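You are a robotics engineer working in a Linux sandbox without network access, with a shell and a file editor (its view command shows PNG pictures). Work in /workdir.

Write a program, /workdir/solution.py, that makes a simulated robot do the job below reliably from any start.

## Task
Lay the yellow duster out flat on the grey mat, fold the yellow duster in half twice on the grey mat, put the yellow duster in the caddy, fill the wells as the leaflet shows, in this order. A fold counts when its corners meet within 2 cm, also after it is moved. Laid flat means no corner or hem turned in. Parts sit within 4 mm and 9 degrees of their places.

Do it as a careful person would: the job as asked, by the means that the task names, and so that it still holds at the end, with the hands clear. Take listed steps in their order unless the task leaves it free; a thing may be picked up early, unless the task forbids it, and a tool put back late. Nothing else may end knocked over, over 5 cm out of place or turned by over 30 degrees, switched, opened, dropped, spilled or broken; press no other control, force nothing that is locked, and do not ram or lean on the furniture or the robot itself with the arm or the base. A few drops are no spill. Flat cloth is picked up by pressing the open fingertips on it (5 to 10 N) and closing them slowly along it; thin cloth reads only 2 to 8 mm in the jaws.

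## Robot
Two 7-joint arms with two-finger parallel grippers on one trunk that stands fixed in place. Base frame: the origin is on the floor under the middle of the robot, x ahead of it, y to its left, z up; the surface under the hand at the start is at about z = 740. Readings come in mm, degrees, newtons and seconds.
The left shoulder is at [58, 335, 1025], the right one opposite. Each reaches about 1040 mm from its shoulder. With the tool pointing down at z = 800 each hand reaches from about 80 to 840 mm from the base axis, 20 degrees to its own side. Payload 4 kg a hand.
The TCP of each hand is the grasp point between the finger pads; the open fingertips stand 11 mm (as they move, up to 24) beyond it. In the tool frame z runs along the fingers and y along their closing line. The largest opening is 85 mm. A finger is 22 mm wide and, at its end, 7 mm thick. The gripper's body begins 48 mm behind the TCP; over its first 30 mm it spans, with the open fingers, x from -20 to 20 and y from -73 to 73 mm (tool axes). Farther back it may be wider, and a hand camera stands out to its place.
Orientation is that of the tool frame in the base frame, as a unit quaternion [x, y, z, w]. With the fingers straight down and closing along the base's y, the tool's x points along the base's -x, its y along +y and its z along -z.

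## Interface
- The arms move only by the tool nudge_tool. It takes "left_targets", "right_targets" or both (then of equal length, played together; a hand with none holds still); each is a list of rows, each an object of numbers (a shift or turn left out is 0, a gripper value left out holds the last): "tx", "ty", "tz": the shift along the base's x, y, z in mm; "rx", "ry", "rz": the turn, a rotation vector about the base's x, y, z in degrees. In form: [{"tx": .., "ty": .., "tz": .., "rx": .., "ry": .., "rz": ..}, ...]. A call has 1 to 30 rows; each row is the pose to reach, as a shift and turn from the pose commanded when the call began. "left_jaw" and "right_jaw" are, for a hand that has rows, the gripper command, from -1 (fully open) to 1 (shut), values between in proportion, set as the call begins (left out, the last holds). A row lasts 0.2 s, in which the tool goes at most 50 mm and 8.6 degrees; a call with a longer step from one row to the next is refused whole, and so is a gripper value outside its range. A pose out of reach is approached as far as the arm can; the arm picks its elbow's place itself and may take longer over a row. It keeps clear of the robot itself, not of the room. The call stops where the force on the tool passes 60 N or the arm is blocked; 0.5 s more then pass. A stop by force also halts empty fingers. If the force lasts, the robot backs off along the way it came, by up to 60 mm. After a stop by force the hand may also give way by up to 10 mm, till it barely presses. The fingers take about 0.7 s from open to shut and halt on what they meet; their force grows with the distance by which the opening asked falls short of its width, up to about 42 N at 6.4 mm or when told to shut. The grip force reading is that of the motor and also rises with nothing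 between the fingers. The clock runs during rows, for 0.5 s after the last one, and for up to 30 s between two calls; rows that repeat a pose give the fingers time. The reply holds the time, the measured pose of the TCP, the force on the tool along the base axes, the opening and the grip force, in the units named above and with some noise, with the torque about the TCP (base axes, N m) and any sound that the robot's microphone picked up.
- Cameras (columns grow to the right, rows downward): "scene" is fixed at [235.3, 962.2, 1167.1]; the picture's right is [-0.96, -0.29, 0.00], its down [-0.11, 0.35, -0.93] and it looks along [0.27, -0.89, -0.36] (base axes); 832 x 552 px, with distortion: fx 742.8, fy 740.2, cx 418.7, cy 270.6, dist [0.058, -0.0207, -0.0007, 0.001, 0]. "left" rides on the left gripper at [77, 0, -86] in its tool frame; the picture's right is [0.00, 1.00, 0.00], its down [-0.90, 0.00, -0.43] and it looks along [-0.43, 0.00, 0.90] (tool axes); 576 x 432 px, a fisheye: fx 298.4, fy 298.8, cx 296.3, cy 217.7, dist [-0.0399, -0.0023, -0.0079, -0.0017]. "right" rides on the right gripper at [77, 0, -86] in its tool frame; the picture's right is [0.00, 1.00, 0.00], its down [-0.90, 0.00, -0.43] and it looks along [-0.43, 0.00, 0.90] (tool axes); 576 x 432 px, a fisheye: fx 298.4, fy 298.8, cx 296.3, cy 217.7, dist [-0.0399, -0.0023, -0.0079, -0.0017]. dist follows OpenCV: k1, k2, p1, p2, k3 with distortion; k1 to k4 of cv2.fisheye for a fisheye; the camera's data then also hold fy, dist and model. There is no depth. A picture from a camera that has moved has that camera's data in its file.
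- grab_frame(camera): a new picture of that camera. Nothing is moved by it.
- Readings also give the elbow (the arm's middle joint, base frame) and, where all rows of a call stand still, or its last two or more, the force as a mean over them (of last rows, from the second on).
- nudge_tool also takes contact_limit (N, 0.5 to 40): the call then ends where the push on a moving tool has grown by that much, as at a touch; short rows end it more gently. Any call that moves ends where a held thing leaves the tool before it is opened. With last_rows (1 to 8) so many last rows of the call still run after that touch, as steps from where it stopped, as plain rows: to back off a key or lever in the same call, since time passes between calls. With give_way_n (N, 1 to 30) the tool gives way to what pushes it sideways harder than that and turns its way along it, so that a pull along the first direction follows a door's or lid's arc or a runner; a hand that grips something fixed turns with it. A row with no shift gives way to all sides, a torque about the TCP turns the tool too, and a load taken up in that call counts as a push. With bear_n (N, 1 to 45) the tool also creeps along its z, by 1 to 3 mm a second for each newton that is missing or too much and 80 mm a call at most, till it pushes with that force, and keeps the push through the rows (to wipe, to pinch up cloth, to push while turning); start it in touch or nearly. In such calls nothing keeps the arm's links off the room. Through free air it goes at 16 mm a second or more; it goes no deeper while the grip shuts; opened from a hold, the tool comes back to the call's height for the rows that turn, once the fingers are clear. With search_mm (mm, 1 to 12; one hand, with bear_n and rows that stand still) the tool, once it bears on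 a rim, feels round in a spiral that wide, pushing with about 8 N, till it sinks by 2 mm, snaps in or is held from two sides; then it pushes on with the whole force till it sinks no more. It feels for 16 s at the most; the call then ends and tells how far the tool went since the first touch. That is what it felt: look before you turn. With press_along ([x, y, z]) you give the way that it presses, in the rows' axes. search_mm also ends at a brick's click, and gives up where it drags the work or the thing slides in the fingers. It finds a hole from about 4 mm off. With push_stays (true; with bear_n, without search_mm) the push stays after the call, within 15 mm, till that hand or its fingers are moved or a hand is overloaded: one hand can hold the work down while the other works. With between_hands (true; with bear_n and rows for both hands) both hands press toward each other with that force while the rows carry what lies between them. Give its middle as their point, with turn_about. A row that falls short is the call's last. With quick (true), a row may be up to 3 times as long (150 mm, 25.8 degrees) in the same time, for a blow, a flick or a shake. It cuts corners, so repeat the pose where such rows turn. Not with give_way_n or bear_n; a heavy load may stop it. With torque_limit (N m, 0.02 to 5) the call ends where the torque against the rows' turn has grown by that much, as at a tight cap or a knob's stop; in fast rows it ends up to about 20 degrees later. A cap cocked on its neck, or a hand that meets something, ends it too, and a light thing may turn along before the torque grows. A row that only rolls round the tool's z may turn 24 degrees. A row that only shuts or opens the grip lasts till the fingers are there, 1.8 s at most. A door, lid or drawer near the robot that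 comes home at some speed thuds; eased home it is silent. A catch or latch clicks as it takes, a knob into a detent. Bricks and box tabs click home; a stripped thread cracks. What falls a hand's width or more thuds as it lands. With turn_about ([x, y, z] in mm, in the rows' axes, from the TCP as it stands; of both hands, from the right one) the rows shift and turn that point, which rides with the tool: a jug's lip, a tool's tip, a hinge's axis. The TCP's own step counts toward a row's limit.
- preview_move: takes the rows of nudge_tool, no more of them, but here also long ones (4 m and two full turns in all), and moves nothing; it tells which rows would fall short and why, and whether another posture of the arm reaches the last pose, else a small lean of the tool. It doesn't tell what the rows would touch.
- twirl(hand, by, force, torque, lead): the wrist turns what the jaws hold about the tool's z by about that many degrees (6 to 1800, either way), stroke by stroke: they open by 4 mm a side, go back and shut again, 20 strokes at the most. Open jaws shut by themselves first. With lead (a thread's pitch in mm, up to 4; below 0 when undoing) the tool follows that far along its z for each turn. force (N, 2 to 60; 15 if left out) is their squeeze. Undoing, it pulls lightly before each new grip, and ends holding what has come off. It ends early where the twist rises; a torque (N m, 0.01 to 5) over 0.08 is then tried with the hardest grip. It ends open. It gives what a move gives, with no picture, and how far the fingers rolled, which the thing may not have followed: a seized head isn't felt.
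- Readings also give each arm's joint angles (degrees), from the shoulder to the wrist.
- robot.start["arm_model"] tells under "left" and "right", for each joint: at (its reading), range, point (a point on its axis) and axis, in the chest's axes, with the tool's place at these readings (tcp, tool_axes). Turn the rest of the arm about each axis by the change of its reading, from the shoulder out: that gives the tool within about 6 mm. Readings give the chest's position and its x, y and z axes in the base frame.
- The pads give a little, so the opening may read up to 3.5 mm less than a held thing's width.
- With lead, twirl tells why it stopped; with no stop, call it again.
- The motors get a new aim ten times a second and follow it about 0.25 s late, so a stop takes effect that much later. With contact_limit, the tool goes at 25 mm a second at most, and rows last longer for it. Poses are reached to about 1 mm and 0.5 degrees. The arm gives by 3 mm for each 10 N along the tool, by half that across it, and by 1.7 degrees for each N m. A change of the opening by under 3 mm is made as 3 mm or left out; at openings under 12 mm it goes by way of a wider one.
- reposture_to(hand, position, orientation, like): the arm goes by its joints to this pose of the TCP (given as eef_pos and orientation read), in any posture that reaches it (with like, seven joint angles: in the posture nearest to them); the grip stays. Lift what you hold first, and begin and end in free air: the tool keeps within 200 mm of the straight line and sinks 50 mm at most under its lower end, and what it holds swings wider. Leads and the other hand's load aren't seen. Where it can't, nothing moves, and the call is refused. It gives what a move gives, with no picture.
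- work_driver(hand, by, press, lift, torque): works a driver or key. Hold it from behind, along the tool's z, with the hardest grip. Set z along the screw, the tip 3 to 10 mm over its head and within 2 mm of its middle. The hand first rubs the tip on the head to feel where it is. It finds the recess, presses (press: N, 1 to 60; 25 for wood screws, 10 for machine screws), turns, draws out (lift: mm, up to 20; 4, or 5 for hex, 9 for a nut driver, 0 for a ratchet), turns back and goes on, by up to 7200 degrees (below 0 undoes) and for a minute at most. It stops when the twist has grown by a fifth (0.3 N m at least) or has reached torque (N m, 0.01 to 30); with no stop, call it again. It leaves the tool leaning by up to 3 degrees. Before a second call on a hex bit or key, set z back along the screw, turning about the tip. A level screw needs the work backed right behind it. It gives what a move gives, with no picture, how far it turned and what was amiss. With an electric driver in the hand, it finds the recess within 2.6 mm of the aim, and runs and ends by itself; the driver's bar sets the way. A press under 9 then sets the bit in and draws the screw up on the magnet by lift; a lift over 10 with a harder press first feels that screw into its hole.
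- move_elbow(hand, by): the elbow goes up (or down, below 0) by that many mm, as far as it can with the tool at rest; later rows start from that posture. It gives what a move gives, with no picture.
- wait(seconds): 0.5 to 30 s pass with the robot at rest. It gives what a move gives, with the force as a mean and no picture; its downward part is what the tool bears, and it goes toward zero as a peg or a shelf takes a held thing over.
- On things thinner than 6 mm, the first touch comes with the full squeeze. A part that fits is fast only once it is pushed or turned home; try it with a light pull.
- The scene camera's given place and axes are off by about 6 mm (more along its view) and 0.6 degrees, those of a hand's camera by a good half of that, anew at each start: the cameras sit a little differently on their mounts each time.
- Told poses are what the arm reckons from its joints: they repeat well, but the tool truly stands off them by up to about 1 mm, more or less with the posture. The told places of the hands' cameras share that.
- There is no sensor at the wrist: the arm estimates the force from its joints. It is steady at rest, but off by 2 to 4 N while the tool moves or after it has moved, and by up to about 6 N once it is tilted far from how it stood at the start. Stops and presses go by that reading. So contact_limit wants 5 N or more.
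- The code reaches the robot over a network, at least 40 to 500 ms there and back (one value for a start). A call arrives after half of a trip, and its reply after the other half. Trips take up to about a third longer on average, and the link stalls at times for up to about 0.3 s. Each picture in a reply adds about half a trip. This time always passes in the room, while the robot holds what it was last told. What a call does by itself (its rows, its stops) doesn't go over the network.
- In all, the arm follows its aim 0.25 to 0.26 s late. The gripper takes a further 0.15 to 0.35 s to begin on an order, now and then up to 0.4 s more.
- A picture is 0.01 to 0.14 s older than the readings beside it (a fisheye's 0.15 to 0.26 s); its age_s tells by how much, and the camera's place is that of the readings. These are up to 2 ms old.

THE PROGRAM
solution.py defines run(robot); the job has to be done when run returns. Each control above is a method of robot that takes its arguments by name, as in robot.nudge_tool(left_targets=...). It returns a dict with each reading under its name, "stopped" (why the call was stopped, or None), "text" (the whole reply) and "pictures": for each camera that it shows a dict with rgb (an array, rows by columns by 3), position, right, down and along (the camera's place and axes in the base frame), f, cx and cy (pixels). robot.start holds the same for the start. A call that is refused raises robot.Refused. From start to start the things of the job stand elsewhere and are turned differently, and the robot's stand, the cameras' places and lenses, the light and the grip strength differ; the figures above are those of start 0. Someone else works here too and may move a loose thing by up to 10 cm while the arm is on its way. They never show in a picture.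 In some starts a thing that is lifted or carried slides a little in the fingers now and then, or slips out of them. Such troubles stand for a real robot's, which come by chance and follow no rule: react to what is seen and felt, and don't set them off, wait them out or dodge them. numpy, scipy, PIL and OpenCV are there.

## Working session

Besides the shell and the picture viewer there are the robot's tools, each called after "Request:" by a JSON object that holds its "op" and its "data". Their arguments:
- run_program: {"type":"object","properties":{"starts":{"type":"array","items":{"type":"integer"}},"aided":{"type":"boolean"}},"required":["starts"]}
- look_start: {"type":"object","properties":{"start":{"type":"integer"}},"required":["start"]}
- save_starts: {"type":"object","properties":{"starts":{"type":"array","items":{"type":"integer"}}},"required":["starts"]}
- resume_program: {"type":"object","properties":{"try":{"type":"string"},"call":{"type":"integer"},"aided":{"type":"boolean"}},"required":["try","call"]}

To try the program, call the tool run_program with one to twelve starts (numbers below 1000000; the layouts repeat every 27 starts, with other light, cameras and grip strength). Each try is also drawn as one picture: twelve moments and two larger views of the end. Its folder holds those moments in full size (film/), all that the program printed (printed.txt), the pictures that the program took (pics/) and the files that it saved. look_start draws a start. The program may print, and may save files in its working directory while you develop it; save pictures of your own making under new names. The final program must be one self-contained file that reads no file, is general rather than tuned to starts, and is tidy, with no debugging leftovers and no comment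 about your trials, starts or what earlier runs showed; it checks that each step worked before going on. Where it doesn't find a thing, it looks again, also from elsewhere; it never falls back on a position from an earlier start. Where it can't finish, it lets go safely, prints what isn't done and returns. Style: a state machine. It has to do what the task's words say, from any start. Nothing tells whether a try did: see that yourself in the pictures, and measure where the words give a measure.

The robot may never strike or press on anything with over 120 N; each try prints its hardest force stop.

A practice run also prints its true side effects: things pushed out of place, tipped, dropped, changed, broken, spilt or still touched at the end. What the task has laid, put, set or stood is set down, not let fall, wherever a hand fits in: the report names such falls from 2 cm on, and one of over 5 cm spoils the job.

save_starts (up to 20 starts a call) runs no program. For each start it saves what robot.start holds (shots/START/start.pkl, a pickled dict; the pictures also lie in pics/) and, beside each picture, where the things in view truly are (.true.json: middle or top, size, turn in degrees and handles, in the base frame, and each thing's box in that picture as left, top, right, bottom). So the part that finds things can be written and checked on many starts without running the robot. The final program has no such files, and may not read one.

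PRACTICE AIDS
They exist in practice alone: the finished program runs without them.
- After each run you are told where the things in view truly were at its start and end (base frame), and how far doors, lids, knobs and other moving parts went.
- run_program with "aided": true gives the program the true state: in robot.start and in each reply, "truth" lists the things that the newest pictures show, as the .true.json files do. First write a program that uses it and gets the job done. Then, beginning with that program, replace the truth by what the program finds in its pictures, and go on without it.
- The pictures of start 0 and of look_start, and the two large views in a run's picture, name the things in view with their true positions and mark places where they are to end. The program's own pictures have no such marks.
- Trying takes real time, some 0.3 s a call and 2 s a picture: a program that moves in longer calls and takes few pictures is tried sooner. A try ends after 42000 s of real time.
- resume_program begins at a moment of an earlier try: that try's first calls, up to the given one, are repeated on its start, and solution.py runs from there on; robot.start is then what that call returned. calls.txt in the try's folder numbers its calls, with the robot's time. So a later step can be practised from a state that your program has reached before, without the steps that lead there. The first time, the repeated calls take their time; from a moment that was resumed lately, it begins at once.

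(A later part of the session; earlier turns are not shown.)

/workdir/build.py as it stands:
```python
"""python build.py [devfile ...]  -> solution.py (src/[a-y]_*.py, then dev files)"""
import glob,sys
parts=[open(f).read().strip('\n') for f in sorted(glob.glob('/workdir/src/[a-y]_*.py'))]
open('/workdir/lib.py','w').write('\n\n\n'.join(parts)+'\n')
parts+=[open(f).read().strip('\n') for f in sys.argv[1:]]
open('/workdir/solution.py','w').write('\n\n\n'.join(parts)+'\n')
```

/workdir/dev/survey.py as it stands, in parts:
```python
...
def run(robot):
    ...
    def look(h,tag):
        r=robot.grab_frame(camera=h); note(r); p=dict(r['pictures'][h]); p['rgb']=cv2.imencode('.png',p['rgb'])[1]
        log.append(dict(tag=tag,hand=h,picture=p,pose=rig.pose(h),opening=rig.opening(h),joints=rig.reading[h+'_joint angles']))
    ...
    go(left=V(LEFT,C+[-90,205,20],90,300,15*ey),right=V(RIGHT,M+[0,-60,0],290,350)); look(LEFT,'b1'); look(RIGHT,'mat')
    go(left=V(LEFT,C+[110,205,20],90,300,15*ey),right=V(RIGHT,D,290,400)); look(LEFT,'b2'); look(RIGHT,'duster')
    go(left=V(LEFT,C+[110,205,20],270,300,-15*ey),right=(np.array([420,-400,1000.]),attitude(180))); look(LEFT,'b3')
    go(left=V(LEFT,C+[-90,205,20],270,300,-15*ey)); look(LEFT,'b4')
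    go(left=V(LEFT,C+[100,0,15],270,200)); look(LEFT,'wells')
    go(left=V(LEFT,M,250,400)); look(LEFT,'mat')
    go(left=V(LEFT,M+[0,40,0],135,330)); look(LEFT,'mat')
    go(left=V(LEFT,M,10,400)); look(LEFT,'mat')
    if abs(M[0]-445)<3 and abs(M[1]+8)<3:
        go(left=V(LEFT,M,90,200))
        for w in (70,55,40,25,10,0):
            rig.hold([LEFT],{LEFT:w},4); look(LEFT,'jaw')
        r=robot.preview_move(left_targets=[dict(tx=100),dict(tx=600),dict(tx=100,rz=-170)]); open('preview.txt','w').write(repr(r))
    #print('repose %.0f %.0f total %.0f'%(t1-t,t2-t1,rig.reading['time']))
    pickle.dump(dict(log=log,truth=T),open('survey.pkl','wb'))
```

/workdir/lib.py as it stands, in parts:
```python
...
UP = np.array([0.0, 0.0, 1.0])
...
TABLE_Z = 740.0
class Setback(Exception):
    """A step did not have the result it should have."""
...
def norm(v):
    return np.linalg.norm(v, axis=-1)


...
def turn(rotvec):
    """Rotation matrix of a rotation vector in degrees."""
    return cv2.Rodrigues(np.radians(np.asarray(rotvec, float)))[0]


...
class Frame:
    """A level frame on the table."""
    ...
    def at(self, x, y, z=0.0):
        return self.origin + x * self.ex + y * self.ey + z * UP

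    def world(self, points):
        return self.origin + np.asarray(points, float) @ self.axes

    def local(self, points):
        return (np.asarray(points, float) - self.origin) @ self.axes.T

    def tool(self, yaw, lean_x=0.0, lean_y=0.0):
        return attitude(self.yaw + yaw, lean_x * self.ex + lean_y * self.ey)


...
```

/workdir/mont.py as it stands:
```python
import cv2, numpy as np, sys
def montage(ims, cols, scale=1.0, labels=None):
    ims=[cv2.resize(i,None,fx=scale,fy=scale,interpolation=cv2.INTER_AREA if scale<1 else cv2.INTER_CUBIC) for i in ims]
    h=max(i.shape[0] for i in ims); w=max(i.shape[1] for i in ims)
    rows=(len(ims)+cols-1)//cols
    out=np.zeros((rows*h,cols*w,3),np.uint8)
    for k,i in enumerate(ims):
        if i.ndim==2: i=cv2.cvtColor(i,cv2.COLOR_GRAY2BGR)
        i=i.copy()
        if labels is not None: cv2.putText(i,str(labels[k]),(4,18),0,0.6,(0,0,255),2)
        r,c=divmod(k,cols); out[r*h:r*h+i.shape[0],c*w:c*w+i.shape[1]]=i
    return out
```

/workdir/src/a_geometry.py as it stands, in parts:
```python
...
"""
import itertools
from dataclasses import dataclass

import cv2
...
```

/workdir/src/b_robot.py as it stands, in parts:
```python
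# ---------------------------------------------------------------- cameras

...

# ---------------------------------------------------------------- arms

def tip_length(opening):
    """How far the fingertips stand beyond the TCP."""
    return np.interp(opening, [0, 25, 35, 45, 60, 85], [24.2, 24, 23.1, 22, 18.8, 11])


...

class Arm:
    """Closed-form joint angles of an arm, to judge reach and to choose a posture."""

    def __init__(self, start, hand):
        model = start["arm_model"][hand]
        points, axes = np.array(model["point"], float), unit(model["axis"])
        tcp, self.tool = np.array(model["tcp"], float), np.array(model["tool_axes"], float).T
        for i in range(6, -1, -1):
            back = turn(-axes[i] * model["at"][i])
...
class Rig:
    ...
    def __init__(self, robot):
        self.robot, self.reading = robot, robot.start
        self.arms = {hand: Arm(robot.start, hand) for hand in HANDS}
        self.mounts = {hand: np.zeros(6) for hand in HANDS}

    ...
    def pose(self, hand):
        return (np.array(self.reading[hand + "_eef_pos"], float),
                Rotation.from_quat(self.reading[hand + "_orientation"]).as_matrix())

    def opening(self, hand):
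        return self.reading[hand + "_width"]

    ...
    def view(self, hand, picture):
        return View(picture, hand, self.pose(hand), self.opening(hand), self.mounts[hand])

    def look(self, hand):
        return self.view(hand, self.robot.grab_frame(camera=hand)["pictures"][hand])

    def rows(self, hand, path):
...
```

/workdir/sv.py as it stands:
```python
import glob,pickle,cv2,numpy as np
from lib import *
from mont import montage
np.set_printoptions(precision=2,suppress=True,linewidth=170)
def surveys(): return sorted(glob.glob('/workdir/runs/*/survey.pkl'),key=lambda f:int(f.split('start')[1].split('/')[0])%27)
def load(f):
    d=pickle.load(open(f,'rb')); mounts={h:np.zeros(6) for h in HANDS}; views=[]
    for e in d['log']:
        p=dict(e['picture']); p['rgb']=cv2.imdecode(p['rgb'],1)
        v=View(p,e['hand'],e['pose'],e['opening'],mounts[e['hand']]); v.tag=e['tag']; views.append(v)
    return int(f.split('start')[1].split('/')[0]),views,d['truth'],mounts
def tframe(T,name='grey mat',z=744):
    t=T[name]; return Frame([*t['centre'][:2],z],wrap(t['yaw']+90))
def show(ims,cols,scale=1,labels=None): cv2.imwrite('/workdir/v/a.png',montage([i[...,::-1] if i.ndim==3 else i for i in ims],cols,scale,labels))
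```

View /workdir/v/a.png

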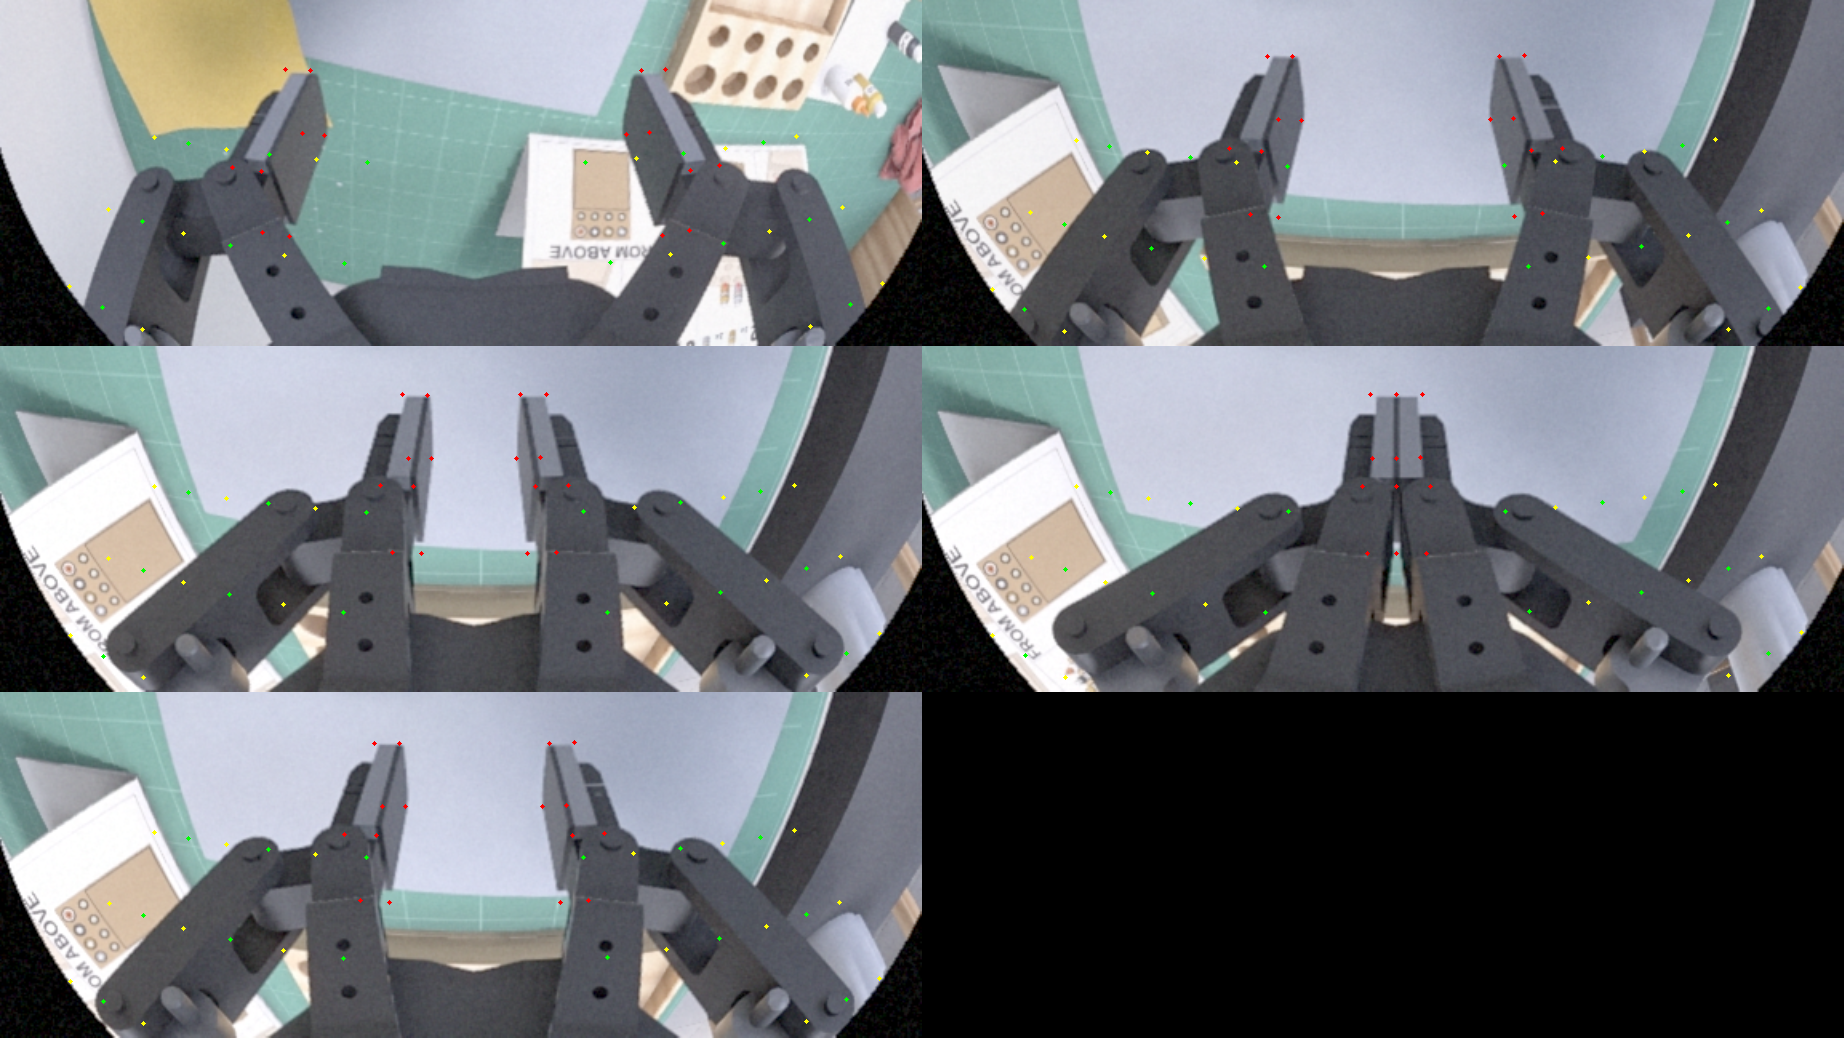

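```bash
cd /workdir; python - <<'E'
s=open('src/b_robot.py').read()
a=s.index('# ---------------------------------------------------------------- cameras'); b=s.index('# ---------------------------------------------------------------- arms')
cam='''# ---------------------------------------------------------------- gripper and cameras

CAMERA_AT = np.array([77.0, 0.0, -86.0])
CLEAR_SIGHT = np.array([-0.26, 0.0, 0.966])
TABLE_TINT = np.array([-0.41, -0.05])


def tip_length(opening):
    """How far the fingertips stand beyond the TCP."""
    return np.interp(opening, [0, 25, 35, 45, 60, 85], [24.2, 24, 23.1, 22, 18.8, 11])


def tips_at(point, tool, opening=0.0):
    """The pose that has the middle between the fingertips at the point."""
    return point - tool[:, 2] * tip_length(opening), tool


def finger_boxes(opening):
    """The fingers, their links and the palm as boxes in the tool frame: lowest and highest corner."""
    pad, tip = opening / 2, tip_length(opening)
    side = np.array([[[-11, pad, tip - 9], [11, pad + 7, tip]],
                     [[-11, pad, tip - 37], [11, pad + 14, tip - 9]],
                     [[-20, min(pad, 22), -48], [20, pad + 13, tip - 36]],
                     [[-14, pad, -48], [14, min(pad + 36, 73), tip - 36]],
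                     [[-14, pad, -48], [14, min(pad + 54, 73), tip - 54]]])
    return np.concatenate([side, side * [1, -1, 1], [[[-20, -73, -92], [20, 73, -48]]]])


class Camera:
    """What has been learnt about a hand's camera: its mount error and its colour cast."""

    def __init__(self):
        self.mount, self.gains = np.zeros(6), np.ones(3, np.float32)

    def balance(self, views):
        """Set the gains so that the table, the greenest wide thing in view, gets its proper tint."""
        tints = np.concatenate([view.tint[view.clear & (view.rgb[..., 1] > 60)][::7] for view in views])
        green = np.array([np.percentile(tints[:, 0], 6), TABLE_TINT[1]])
        for radius in (0.2, 0.12, 0.08, 0.08):
            green = np.median(tints[norm(tints - green) < radius], axis=0)
        self.gains[::2] *= np.exp(TABLE_TINT - green)
        for view in views:
            view.develop()


class View:
    """A picture of a hand's camera, with the pose and the opening of that hand."""

    def __init__(self, picture, camera, pose, opening):
        self.raw, self.camera, self.pose, self.opening = picture["rgb"], camera, pose, opening
        self.focal = np.array([picture["f"], picture["fy"]])
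        self.centre = np.array([picture["cx"], picture["cy"]])
        self.dist = np.array(picture["dist"], float)
        u, _, vt = np.linalg.svd(np.array([picture[k] for k in ("right", "down", "along")], float).T)
        self.told_place, self.told_axes = np.array(picture["position"], float), u @ vt
        self.develop()

    def develop(self):
        """Balanced colours, their tint (logs of red and blue over green) and the pixels clear of the hand."""
        self.rgb = (np.float32(self.raw) + 8) * self.camera.gains - 8
        logs = np.log(cv2.GaussianBlur(self.rgb, (0, 0), 0.8) + 8)
        self.tint = logs[..., ::2] - logs[..., 1:2]
        hidden = np.full(self.rgb.shape[:2], 1, np.uint8)
        cv2.circle(hidden, tuple(int(v) for v in self.centre), int(self.focal[0] * 0.97), 0, -1)
        for box in finger_boxes(self.opening):
            corners = self.pose[0] + np.array(list(itertools.product(*box.T))) @ self.pose[1].T
            cv2.fillConvexPoly(hidden, cv2.convexHull(np.int32(self.project(corners))), 1)
        hidden[:2] = hidden[-2:] = 1
        self.clear = cv2.dilate(hidden, np.ones((7, 7), np.uint8)) == 0

    def placed(self, mount=None):
        mount = self.camera.mount if mount is None else mount
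        return self.told_place + self.told_axes @ mount[:3], self.told_axes @ turn(mount[3:])

    def bent(self, angle):
        k, a2 = self.dist, angle * angle
        return angle * (1 + a2 * (k[0] + a2 * (k[1] + a2 * (k[2] + a2 * k[3]))))

    def project(self, points):
        place, axes = self.placed()
        q = (np.asarray(points, float) - place) @ axes
        radius = np.hypot(q[..., 0], q[..., 1]) + 1e-9
        angle = np.arctan2(radius, q[..., 2])
        spread = np.where(angle < 1.25, self.bent(angle), angle) / radius
        return q[..., :2] * spread[..., None] * self.focal + self.centre

    def rays(self, pixels, mount=None):
        q = (np.asarray(pixels, float) - self.centre) / self.focal
        radius = norm(q) + 1e-9
        angle = radius.copy()
        for _ in range(6):
            angle += radius - self.bent(angle)
        place, axes = self.placed(mount)
        rays = np.concatenate([q * (np.sin(angle) / radius)[..., None], np.cos(angle)[..., None]], -1)
        return place, rays @ axes.T

    def ground(self, pixels, z, mount=None):
        """Where the pixels' rays meet the level z."""
        place, rays = self.rays(pixels, mount)
        return place + rays * ((z - place[2]) / np.minimum(rays[..., 2], -1e-3))[..., None]

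    def sample(self, points, *images):
        """For each image its values at the pixels of the points; zero outside the picture."""
        pixels = np.float32(self.project(points))
        grid = pixels.reshape(len(pixels), -1, 2)
        return [cv2.remap(np.float32(image), grid, None, cv2.INTER_LINEAR).reshape(pixels.shape[:-1] + image.shape[2:])
                for image in images]


'''
s=cam+s[b:]
a=s.index('def tip_length',s.index('# ---------------------------------------------------------------- arms')); b=s.index('class Arm:')
s=s[:a]+s[b:]
s=s.replace("self.mounts = {hand: np.zeros(6) for hand in HANDS}","self.cameras = {hand: Camera() for hand in HANDS}")
s=s.replace("View(picture, hand, self.pose(hand), self.opening(hand), self.mounts[hand])","View(picture, self.cameras[hand], self.pose(hand), self.opening(hand))")
open('src/b_robot.py','w').write(s)
s=open('sv.py').read()
s=s.replace("mounts={h:np.zeros(6) for h in HANDS}","mounts={h:Camera() for h in HANDS}").replace("View(p,e['hand'],e['pose'],e['opening'],mounts[e['hand']]); v.tag=e['tag']","View(p,mounts[e['hand']],e['pose'],e['opening']); v.tag=e['tag']; v.hand=e['hand']")
s=s.replace("    return int(f.split","    for h in HANDS: mounts[h].balance([v for v in views if v.hand==h])\n    return int(f.split")
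s=s.replace("montage([i[...,::-1] if i.ndim==3 else i for i in ims]","montage([np.clip(i[...,::-1] if i.ndim==3 else i,0,255).astype(np.uint8) for i in ims]")
open('sv.py','w').write(s)
E
cat > src/c_mat.py <<'E'
# ---------------------------------------------------------------- seeing the mat

MAT_HALF, MAT_Z = 180.0, TABLE_Z + 4
SIDES = np.array([[1.0, 0, 0], [0, 1, 0], [-1, 0, 0], [0, -1, 0]])


def is_table(tint):
    return (tint[..., 0] < -0.27) & (np.abs(tint[..., 1] + 0.05) < 0.14)


def is_mat(tint):
    return (np.abs(tint[..., 0] + 0.05) < 0.11) & (tint[..., 1] > 0.03)


def is_yellow(tint):
    return (tint[..., 1] < -0.33) & (np.abs(tint[..., 0] - 0.15) < 0.2)


def grid(frame, xs, ys, z=0.0):
    return frame.world(np.stack(np.meshgrid(xs, ys, [z], indexing="ij"), -1)[:, :, 0])


def find_edges(view, points, normals, inside, outside, reach):
    """Search along the normals for a change from one tint to another.

    Returns which points have such an edge, and the pixels of these edges.
    """
    steps = np.arange(-reach - 6, reach + 6.1, 0.5)
    rgb, tint, clear = view.sample(points[:, None] + normals[:, None] * steps[:, None], view.rgb, view.tint, view.clear)
    inner, outer = inside(tint) & (clear > 0.99), outside(tint) & (clear > 0.99)
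    found, places = np.zeros(len(points), bool), []
    for i in range(len(points)):
        match = np.convolve(inner[i], np.r_[np.zeros(17), np.ones(8)], "valid") * np.convolve(outer[i], np.r_[np.ones(8), np.zeros(17)], "valid")
        if match.max() < 56:
            continue
        best = np.flatnonzero(match == match.max())
        k = int(np.median(best[np.abs(best - best[np.abs(best - len(match) / 2).argmin()]) < 12])) + 12
        before, after = rgb[i, k - 12:k - 7].mean(0), rgb[i, k + 8:k + 13].mean(0)
        share = (rgb[i, k - 7:k + 8] - after) @ (before - after) / max((before - after) @ (before - after), 1.0)
        found[i] = True
        places.append(points[i] + normals[i] * (steps[k - 7] - 0.25 + 0.5 * np.clip(share, -0.15, 1.15).sum()))
    return found, view.project(np.reshape(places, (-1, 3)))


def guess_mat(views):
    """The best place for a grey square with green table around it, or None."""
    best, cell = (0.45, None), 5.0
    xs, ys = np.arange(100, 1000, cell), np.arange(-600, 500, cell)
    for yaw in range(-44, 45, 4):
        frame = Frame([0, 0, MAT_Z], yaw)
        grey, green = np.zeros((2, len(xs), len(ys)), np.float32)
        for view in views:
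            tint, clear = view.sample(grid(frame, xs, ys), view.tint, view.clear)
            grey, green = np.maximum(grey, is_mat(tint) * clear), np.maximum(green, is_table(tint) * clear)
        size = int(2 * MAT_HALF / cell) + 1
        inner, outer = ((size + k, size + k) for k in (-2, 6))
        ring = cv2.boxFilter(green, -1, outer, normalize=False) - cv2.boxFilter(green, -1, (size, size), normalize=False)
        score = (cv2.blur(grey - 3 * green, inner) + 2 * ring / (outer[0] ** 2 - size ** 2)) / 3
        i, j = np.unravel_index(score.argmax(), score.shape)
        if score[i, j] > best[0]:
            best = score[i, j], Frame(frame.at(xs[i], ys[j]), yaw)
    return best[1]


def mat_edges(view, mat, reach):
    """The mat's outline in the view: pixels, their height, and the outward direction in the mat's frame."""
    along = np.linspace(-165, 165, 23)
    sides = np.repeat(SIDES, len(along), 0)
    points = sides * MAT_HALF + np.cross(UP, sides) * np.tile(along, 4)[:, None]
    points[sides @ mat.local(view.placed()[0]) > MAT_HALF, 2] = TABLE_Z - MAT_Z
    found, pixels = find_edges(view, mat.world(points), sides @ mat.axes, is_mat, is_table, reach)
    return pixels, points[found, 2] + MAT_Z, sides[found]


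def fit_mat(views, mat, cameras=()):
    """Fit the mat's frame to its outline in the views, and with it the mounts of the given cameras."""
    mount_spread = np.tile([2.0, 2.0, 2.5, 0.25, 0.25, 0.25], len(cameras))
    for reach in (16, 5):
        edges = [mat_edges(view, mat, reach) for view in views]
        counts = (np.concatenate([edge[2] for edge in edges]) @ SIDES.T > 0.5).sum(0)
        if min(counts[0] + counts[2], counts[1] + counts[3]) < 6:
            raise Setback("the mat's edges are not in view")

        def misfit(x):
            frame, mounts = Frame([x[0], x[1], MAT_Z], x[2]), dict(zip(cameras, x[3:].reshape(-1, 6)))
            gaps = []
            for view, (pixels, z, sides) in zip(views, edges):
                points = view.ground(pixels, z, mounts.get(view.camera))
                gaps.append(((frame.local(points) * sides).sum(1) - MAT_HALF) * 250 / norm(points - view.told_place))
            gaps = np.concatenate(gaps)
            return np.r_[gaps / (1 + gaps ** 2) ** 0.4, x[3:] / mount_spread]

        x = least_squares(misfit, np.concatenate([mat.origin[:2], [mat.yaw]] + [camera.mount for camera in cameras])).x
        mat = Frame([x[0], x[1], MAT_Z], x[2])
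        for camera, mount in zip(cameras, x[3:].reshape(-1, 6)):
            camera.mount = mount
    return mat
E
python build.py; python - <<'E'
from sv import *
import time
for f in surveys():
    s,views,T,cams=load(f); M=tframe(T); t=time.time()
    g=guess_mat([v for v in views if v.tag=='start']); t1=time.time()
    if g is None: print(s,'none'); continue
    vs=[v for v in views if v.tag in('start','mat')]
    m=fit_mat(vs,g,list(cams.values()))
    res=[]
    for v in vs:
        px,z,sd=mat_edges(v,m,4); d=(m.local(v.ground(px,z))*sd).sum(1)-180; res.append('%d:%.1f/%.1f'%(len(d),np.median(d),1.48*np.median(abs(d))) if len(d) else '-')
    print(s,'g',(g.origin-M.origin)[:2].round(),'fit',(m.origin-M.origin)[:2].round(1),'%.1f'%(m.yaw-M.yaw),cams['left'].mount.round(1),cams['right'].mount.round(1),*res,'%.1f %.1f'%(t1-t,time.time()-t1))
E
```

```text
27 g [ 0. -1.] fit [ 0.3 -0.3] -0.3 [ 0.7 -1.5  6.4 -0.   0.  -0.2] [ 0.3 -0.2  0.6  0.   0.2  0.1] 53:-0.4/0.6 70:0.1/0.3 74:-0.1/0.3 57:-0.1/0.3 76:0.0/1.1 71:0.1/0.4 76:-0.4/1.1 0.2 0.7
28 g [-4.  7.] fit [-1.8  0.7] 0.3 [ 2.1  0.5 -9.  -0.1 -0.3 -0.2] [ -1.7   2.9 -10.4  -0.2   0.1  -0.2] 74:-0.5/0.8 62:-0.1/0.4 77:0.1/0.5 61:-0.1/0.3 81:-0.0/1.0 75:-0.0/0.5 81:-0.1/0.5 0.2 0.6
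29 g [ 0. -6.] fit [-0.2  0.2] 0.2 [ 4.2  1.6  0.4 -0.1  0.5  0.1] [ 2.6  2.8 -6.1 -0.1  0.2 -0.2] 54:-0.2/0.5 70:-0.1/0.3 71:-0.0/0.3 54:-0.0/0.2 72:-0.3/0.7 70:0.2/0.4 73:-0.0/0.8 0.2 0.5
30 g [ 2. -3.] fit [ 0.2 -0. ] -0.1 [ 0.2  3.  -1.5  0.   0.1 -0. ] [ 2.5  0.9 -3.3  0.2  0.1  0.3] 43:-0.0/0.4 77:0.0/0.2 78:-0.0/0.4 60:-0.0/0.2 78:-0.1/0.2 74:0.1/0.3 82:-0.2/0.4 0.2 0.4
4 g [ 0. -4.] fit [ 1.4 -0.3] -0.2 [ 0.1 -1.9 -1.3 -0.1  0.3  0.2] [-0.9  2.5 -4.1  0.1 -0.1 -0.1] 45:-0.1/1.1 31:0.1/0.2 83:-0.1/0.3 55:0.0/0.4 72:-0.3/0.8 71:0.0/0.3 72:-0.0/0.3 0.2 0.4
32 g [2. 3.] fit [-0.4 -0.5] 0.1 [-0.2 -1.2 -3.5  0.2  0.2 -0.4] [ 0.4  0.8 -8.7  0.  -0.  -0. ] 54:-0.4/0.7 65:-0.0/0.3 72:-0.1/0.3 55:0.0/0.3 74:-0.3/1.0 69:-0.3/1.5 76:-0.1/1.0 0.2 0.7
33 g [-4. -1.] fit [0.  0.3] -0.3 [  2.    1.9 -10.1  -0.3   0.1   0.2] [ 2.9  2.6 -3.9  0.   0.2 -0. ] 70:-0.6/0.9 80:0.0/0.9 81:-0.1/0.8 62:-0.1/0.4 82:-0.3/0.6 74:-0.0/0.5 83:-0.1/0.5 0.2 0.4
34 g [-2.  0.] fit [ 0.2 -0.3] 0.3 [ 1.4  0.5  7.2 -0.2 -0.2 -0.1] [-0.6  0.1  3.3  0.2  0.   0. ] 48:-1.0/1.4 68:0.0/0.2 76:0.1/0.3 59:-0.1/0.2 77:0.0/0.3 72:0.1/0.3 81:-0.2/0.4 0.2 0.4
35 g [-2.  1.] fit [-1.1  0.2] 0.3 [-0.4 -0.1 -1.7  0.   0.3 -0.2] [ 0.9 -2.8 -3.4  0.  -0.   0. ] 62:-1.0/1.5 53:-0.4/0.6 76:-0.1/0.5 62:-0.0/0.2 83:-0.2/0.3 72:0.1/0.4 83:-0.5/1.2 0.2 0.4
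36 g [-3. -7.] fit [-0.4  1.1] -0.3 [ 3.2 -2.1 -4.8 -0.2  0.  -0.2] [ 1.2  0.9 -4.5 -0.   0.3  0.3] 34:-0.4/0.6 77:-0.1/0.5 89:-0.0/0.5 70:-0.0/0.3 90:-0.3/0.6 74:0.2/0.3 91:-0.0/0.4 0.2 0.3
37 g [4. 1.] fit [-0.6 -1.1] -0.1 [ 0.5  0.4 -1.   0.1  0.   0. ] [-0.8  0.6 -0.   0.1 -0.   0.1] 47:-0.2/0.5 63:-0.2/0.4 81:0.0/0.3 64:0.0/0.9 83:-0.0/0.4 74:0.1/0.8 83:-0.4/0.8 0.2 0.4
38 g [-2.  2.] fit [-1.6  1.2] -0.3 [-0.9 -3.7 -2.6 -0.3  0.1 -0.1] [ 0.9 -4.7  2.1  0.2  0.3  0.2] 38:-1.0/1.5 51:-0.5/1.4 87:0.3/0.8 67:0.1/0.5 88:-1.1/1.7 73:0.3/0.6 88:-0.1/0.9 0.2 0.4
12 g [-2.  1.] fit [0.  0.1] 0.0 [-4.2 -2.8 -3.9  0.2  0.   0.1] [ 0.4  0.4 -1.9 -0.2 -0.1 -0. ] 36:0.3/1.1 64:-0.3/0.9 67:-0.3/1.0 49:0.0/0.4 47:-0.2/1.0 59:-0.1/0.4 65:-0.5/2.1 0.2 0.4
40 g [ 4. -5.] fit [-0.2 -0.3] 0.1 [-0.1 -0.4 -6.7  0.2  0.2 -0.2] [ 2.5  0.2 -9.9  0.   0.2 -0.1] 67:-0.1/0.5 80:-0.0/0.3 84:-0.1/0.2 71:0.0/0.2 91:0.0/0.3 75:-0.0/0.3 91:-0.2/0.3 0.2 0.3
15 g [ 3. -4.] fit [-0.8 -0.4] -0.2 [ 1.6 -1.6 -1.5  0.2 -0.2 -0.1] [ 1.6  1.2 -9.5  0.   0.2 -0.2] 52:-0.8/1.2 74:-0.0/0.4 75:-0.2/0.7 50:-0.0/0.2 63:-0.1/0.5 68:-0.0/0.3 64:-0.0/0.5 0.2 0.3
18 g [2. 1.] fit [ 1.  -0.6] -0.1 [ 1.3  1.4 -0.6 -0.   0.1  0.1] [ 0.2  0.2 -2.4  0.1  0.  -0.3] 52:-0.7/1.1 72:0.2/0.7 82:-0.2/0.5 61:-0.0/0.3 75:-0.2/0.8 69:-0.3/0.6 75:0.3/0.5 0.2 0.3
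```

```bash
cd /workdir; cat > /tmp/t1.py <<'E'
import sys; sys.path.insert(0,'/workdir')
from sv import *
import time
for f in surveys():
    s,views,T,cams=load(f); M=tframe(T)
    vs=[v for v in views if v.tag in('start','mat')]
    m=fit_mat(vs,M,list(cams.values()))
    edges=[mat_edges(v,m,4) for v in vs]
    f0={h:[v for v in vs if v.hand==h][0] for h in HANDS}; f0={h:(v.focal.copy(),v.centre.copy(),v.dist.copy()) for h,v in f0.items()}
    def gaps(x):
        fr=Frame([x[0],x[1],744],x[2]); out=[]
        for v,(px,z,sd) in zip(vs,edges):
            p=x[3:].reshape(2,-1)[HANDS.index(v.hand)]; F,C,K=f0[v.hand]
            v.focal=F*(1+p[6]/100); v.centre=C+p[7:9]; v.dist=K+[p[9]/100,0,0,0]
            P=v.ground(px,z,p[:6]); out.append(((fr.local(P)*sd).sum(1)-180)*300/norm(P-v.told_place)-p[10])
        return np.concatenate(out)
    out=[]
    for sp in ([2,.01,.01,.01,.01],[2,3,3,1,.01],[2,3,3,1,.3]):
        S=np.tile([2,2,2.5,.25,.25,.25]+sp,2)
        r=least_squares(lambda x:np.r_[(lambda g:2*g/(1+g*g)**.4)(gaps(x)),x[3:]/S],np.r_[m.origin[:2],m.yaw,np.zeros(22)],x_scale=np.r_[1,1,.2,S])
        out.append('%.2f'%(1.48*np.median(abs(gaps(r.x)))))
    print(s,f0['left'][0][0],*out,(r.x[:2]-M.origin[:2]).round(1),r.x[3:14].round(1),r.x[14:].round(1))
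E
python /tmp/t1.py
```

```text
27 298.4 0.33 0.29 0.31 [ 0.2 -0.3] [ 2.4 -0.4  7.  -0.   0.5 -0.3  0.8  3.1  1.3 -0.2 -1.3] [-0.1 -0.4 -1.7 -0.2  0.3 -0.   0.7  0.3  0.9 -0.3 -0.2]
28 298.4 0.34 0.33 0.29 [-2.  1.] [ 0.4 -0.5 -8.5  0.1 -0.  -0.1  0.5  0.4 -1.2 -0.6 -0.7] [-0.9  1.1 -6.   0.   0.3 -0.2 -1.4  1.5 -2.8 -0.6  0.9]
29 298.4 0.27 0.27 0.24 [-0.2  0.4] [ 4.2  1.8  0.8  0.   0.3  0.   0.3 -0.8 -0.2  0.1 -0.6] [ 4.2  2.4 -4.8 -0.   0.1 -0.3 -0.2  0.4 -0.9 -0.2 -0. ]
30 298.4 0.20 0.19 0.18 [0.2 0.1] [ 1.1  3.  -3.5  0.2  0.   0.   1.   0.3 -0.4 -0.2 -0.8] [ 4.   2.1 -0.6  0.1  0.1  0.3 -0.6  1.   1.3  0.   0.1]
4 298.4 0.23 0.20 0.24 [ 1.4 -0.4] [ 3.1 -1.6 -1.9 -0.3  0.1 -0.1  1.   0.4  1.7 -0.4 -1.1] [-2.4  4.7  0.7 -0.2 -0.1 -0.2 -1.2 -1.1  2.6  0.8 -0.1]
32 298.4 0.36 0.33 0.31 [-0.5 -0.3] [-3.   0.5 -0.5 -0.3 -0.2 -0.5 -0.4 -3.8  3.7  0.2 -0.6] [ 1.4  1.7 -5.2 -0.1  0.2 -0.1 -0.5  1.7  1.2 -0.  -0.3]
33 298.4 0.40 0.36 0.29 [0.  0.2] [ 1.6  2.  -6.8 -0.3  0.4  0.1 -0.2  0.8  0.4 -0.  -0.8] [ 2.7  3.6 -7.5 -0.1  0.2 -0.1  1.5 -0.9  1.5 -0.  -1. ]
34 298.4 0.19 0.19 0.17 [ 0.2 -0.3] [ 2.2 -0.7  3.8 -0.2 -0.2 -0.1  1.6  0.2 -0.6 -0.7 -1. ] [ 0.2 -0.1  0.7  0.1  0.1  0.1  0.6  1.   0.1 -0.4  0.1]
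35 298.4 0.35 0.33 0.25 [-1.2  0.3] [ 0.  -0.1  0.3  0.   0.3 -0.3 -0.   0.3  0.4  0.1 -0.7] [ 1.2 -5.1 -4.4  0.   0.1 -0.   0.9  0.5 -1.3 -0.5 -0.9]
36 298.4 0.24 0.24 0.24 [-0.4  1.1] [ 2.9 -2.2 -3.  -0.2  0.1 -0.3 -0.   0.2  0.4 -0.  -0.5] [ 0.7  0.9 -2.2  0.1  0.3  0.2 -0.4 -0.4 -0.6 -0.2 -0.1]
37 298.4 0.35 0.34 0.32 [-0.6 -1. ] [ 1.   2.  -2.1 -0.1 -0.1  0.   1.1 -0.3  2.5 -0.2 -1.1] [-0.6  1.1 -0.4  0.1 -0.   0.1  0.2  0.3  0.1 -0.1 -0. ]
38 298.4 0.52 0.48 0.45 [-1.9  1.3] [-1.1 -4.8  0.5 -0.4  0.3 -0.3  0.2  0.8  0.3 -0.3 -1.4] [-2.3 -9.1 -3.6  0.3  0.1  0.2  1.9 -3.  -3.3 -0.6 -0.9]
12 298.4 0.42 0.40 0.34 [-0.   0.1] [-5.1 -2.9 -6.3 -0.1  0.5  0.   1.5  1.3  2.  -0.5 -1.3] [ 0.5 -0.9 -4.  -0.4  0.1 -0.   1.4  1.   0.  -0.6 -1.1]
40 298.4 0.20 0.19 0.21 [-0.2 -0.2] [ 0.9 -0.2 -8.1  0.2  0.4 -0.3  1.   1.2  0.1 -0.5 -0.8] [ 3.3 -0.1 -7.8 -0.1  0.1 -0.2 -0.4  0.1  0.3 -0.2 -0.1]
15 298.4 0.29 0.27 0.23 [-0.8 -0.2] [ 2.3 -1.1 -2.7  0.  -0.1 -0.2  1.1  0.5  1.7 -0.3 -1. ] [ 1.3  0.9 -6.9  0.   0.2 -0.3 -0.2 -0.4  0.   0.1 -0.6]
18 298.4 0.35 0.35 0.32 [ 1.  -0.4] [ 2.7  1.7 -0.5  0.   0.1  0.   0.5  0.8  0.2 -0.1 -0.8] [ 1.4 -0.1 -2.7  0.   0.1 -0.4  0.6  0.8  0.5 -0.3 -0.7]
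```

```bash
cd /workdir; python - <<'E'
from sv import *
ims=[];lab=[]
for f in surveys()[:8]:
    s,views,T,cams=load(f)
    for h in HANDS:
        vs=[v for v in views if v.hand==h and v.opening>84]
        v=vs[1]; p,R=v.pose
        if s in (27,28): print(s,h,((v.told_place-p)@R).round(2),(R.T@v.told_axes).round(3).ravel())
        im=np.median([u.rgb for u in vs],0); im=np.clip((np.clip(im,0,255)/255.)**.6*255,0,255).astype(np.uint8)
        im=cv2.resize(im[250:370,130:460],None,fx=2.6,fy=2.6,interpolation=cv2.INTER_CUBIC); w=85.1; L=11
        for sg in (-1,1):
            for x in (-11,11):
                for z in (L,L-37):
                    for y in (w/2,w/2+6.5):
                        u=(v.project(p+R@[x,sg*y,z])-[130,250]+.5)*2.6-.5; cv2.circle(im,tuple(int(a) for a in u),2,(255,0,0),-1)
        if h=='left' or s in (28,29): ims.append(im); lab.append(f'{s} {h}')
show(ims,2,1,lab)
E
```

```text
27 left [ 76.37  -0.7  -86.37] [ 0.   -0.9  -0.43  1.    0.   -0.    0.   -0.43  0.9 ]
27 right [ 76.5    0.73 -85.9 ] [-0.   -0.9  -0.43  1.   -0.   -0.    0.   -0.43  0.9 ]
28 left [ 77.49   0.3  -86.24] [-0.   -0.9  -0.43  1.   -0.    0.   -0.   -0.43  0.9 ]
28 right [ 76.53  -0.14 -85.95] [ 0.   -0.9  -0.43  1.    0.    0.   -0.   -0.43  0.9 ]
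```

View /workdir/v/a.png

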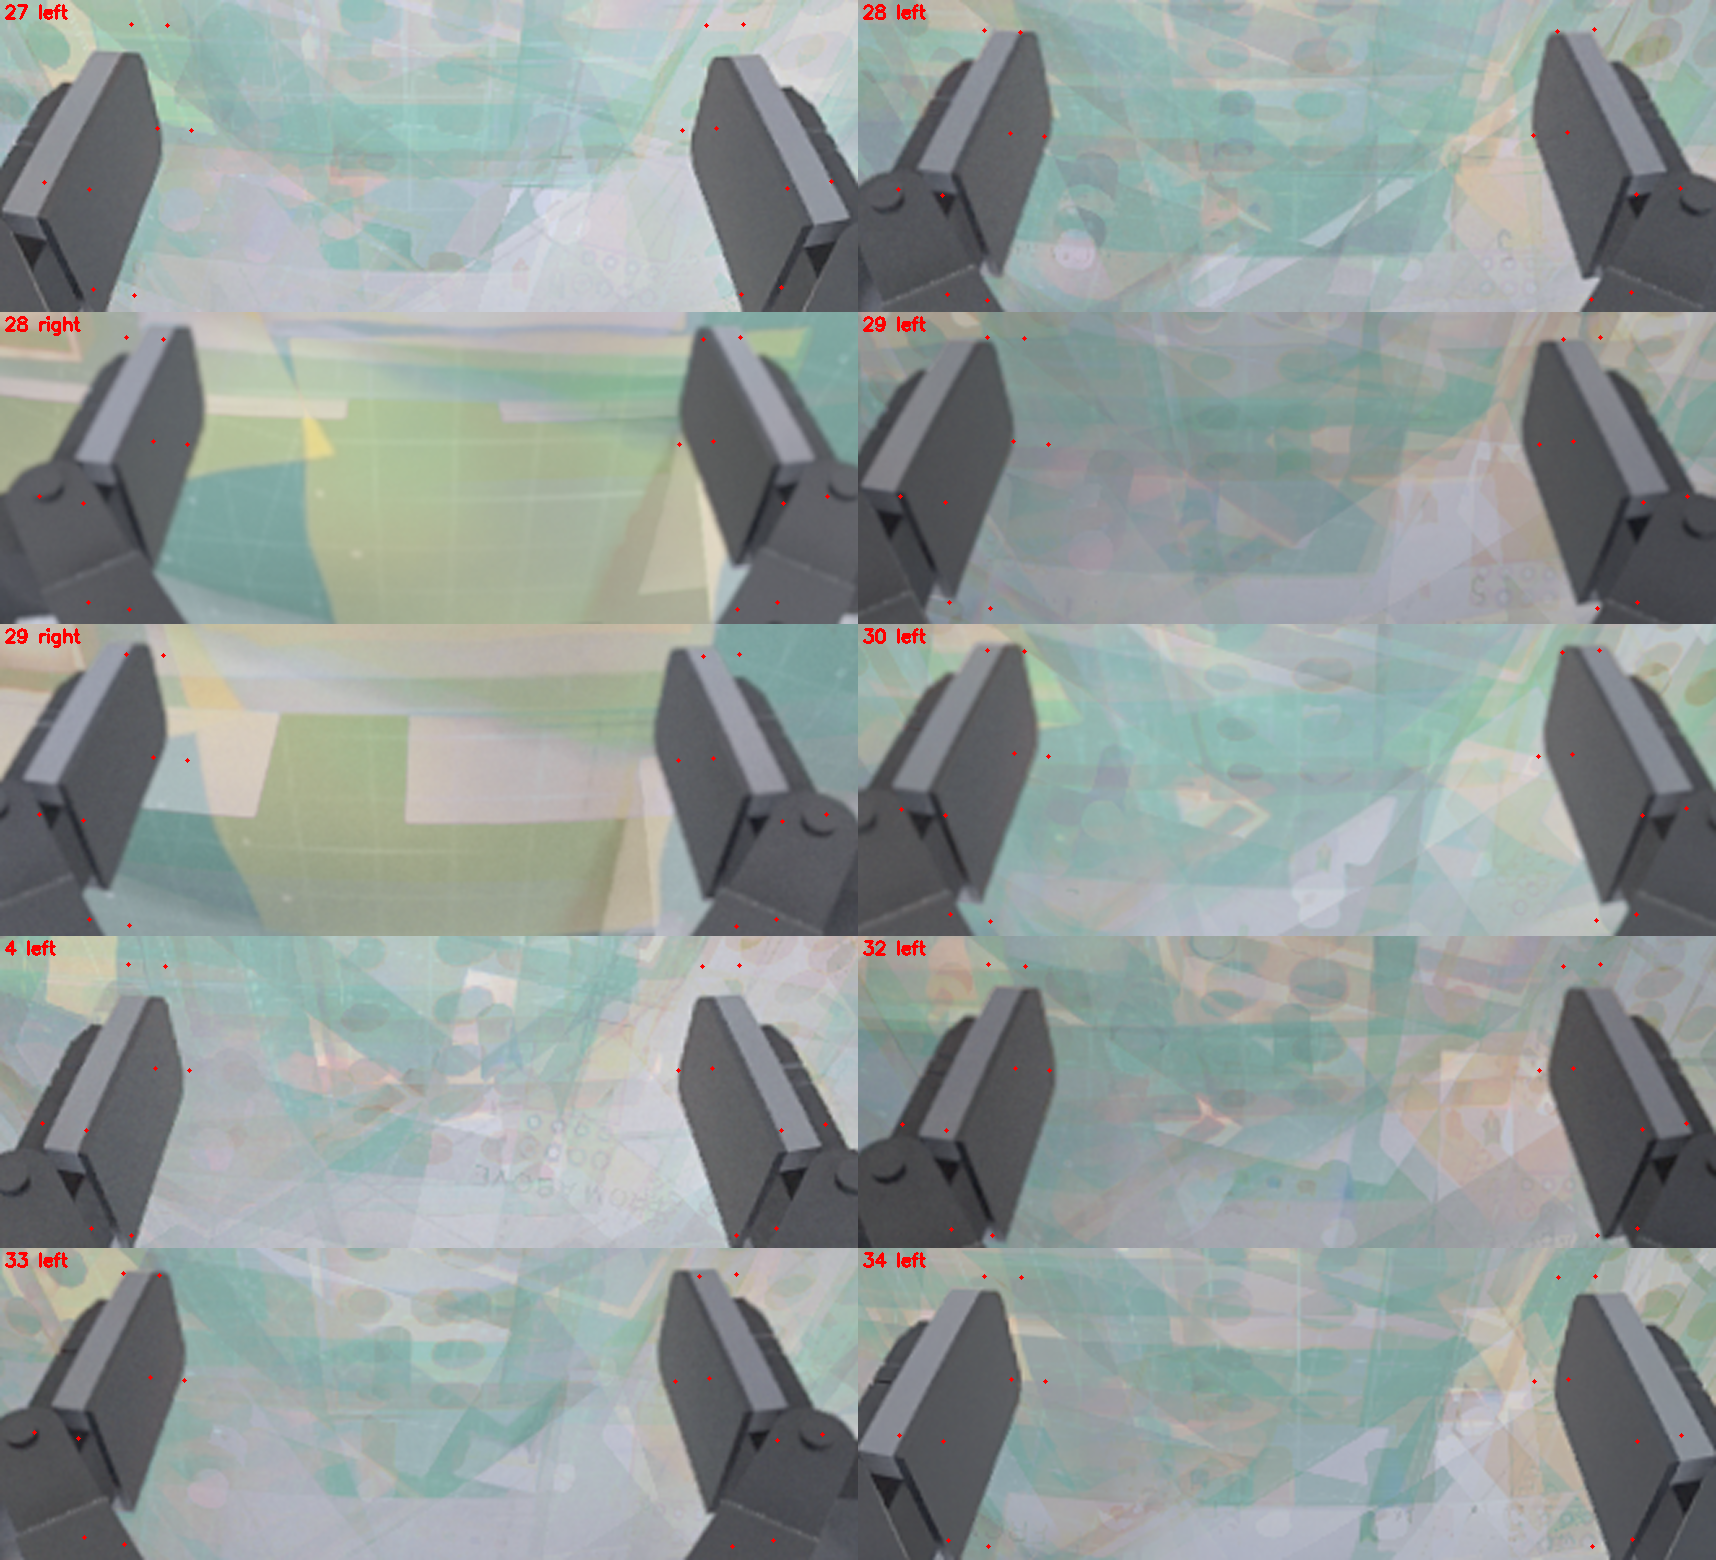

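```bash
cd /workdir; python - <<'E'
s=open('src/a_geometry.py').read()
s=s.replace("import itertools\n","import itertools\nimport time\n")
open('src/a_geometry.py','w').write(s)
s=open('src/b_robot.py').read()
s=s.replace('''    def look(self, hand):
''','''    def look(self, hand):
        time.sleep(0.4)
''')
open('src/b_robot.py','w').write(s)
s=open('dev/survey.py').read()
s=s.replace("        r=robot.grab_frame(camera=h)","        time.sleep(.5); r=robot.grab_frame(camera=h)").replace("if abs(M[0]-445)<3 and abs(M[1]+8)<3","if 0")
open('dev/survey.py','w').write(s)
E
python build.py dev/survey.py
```

```text
(no output)
```

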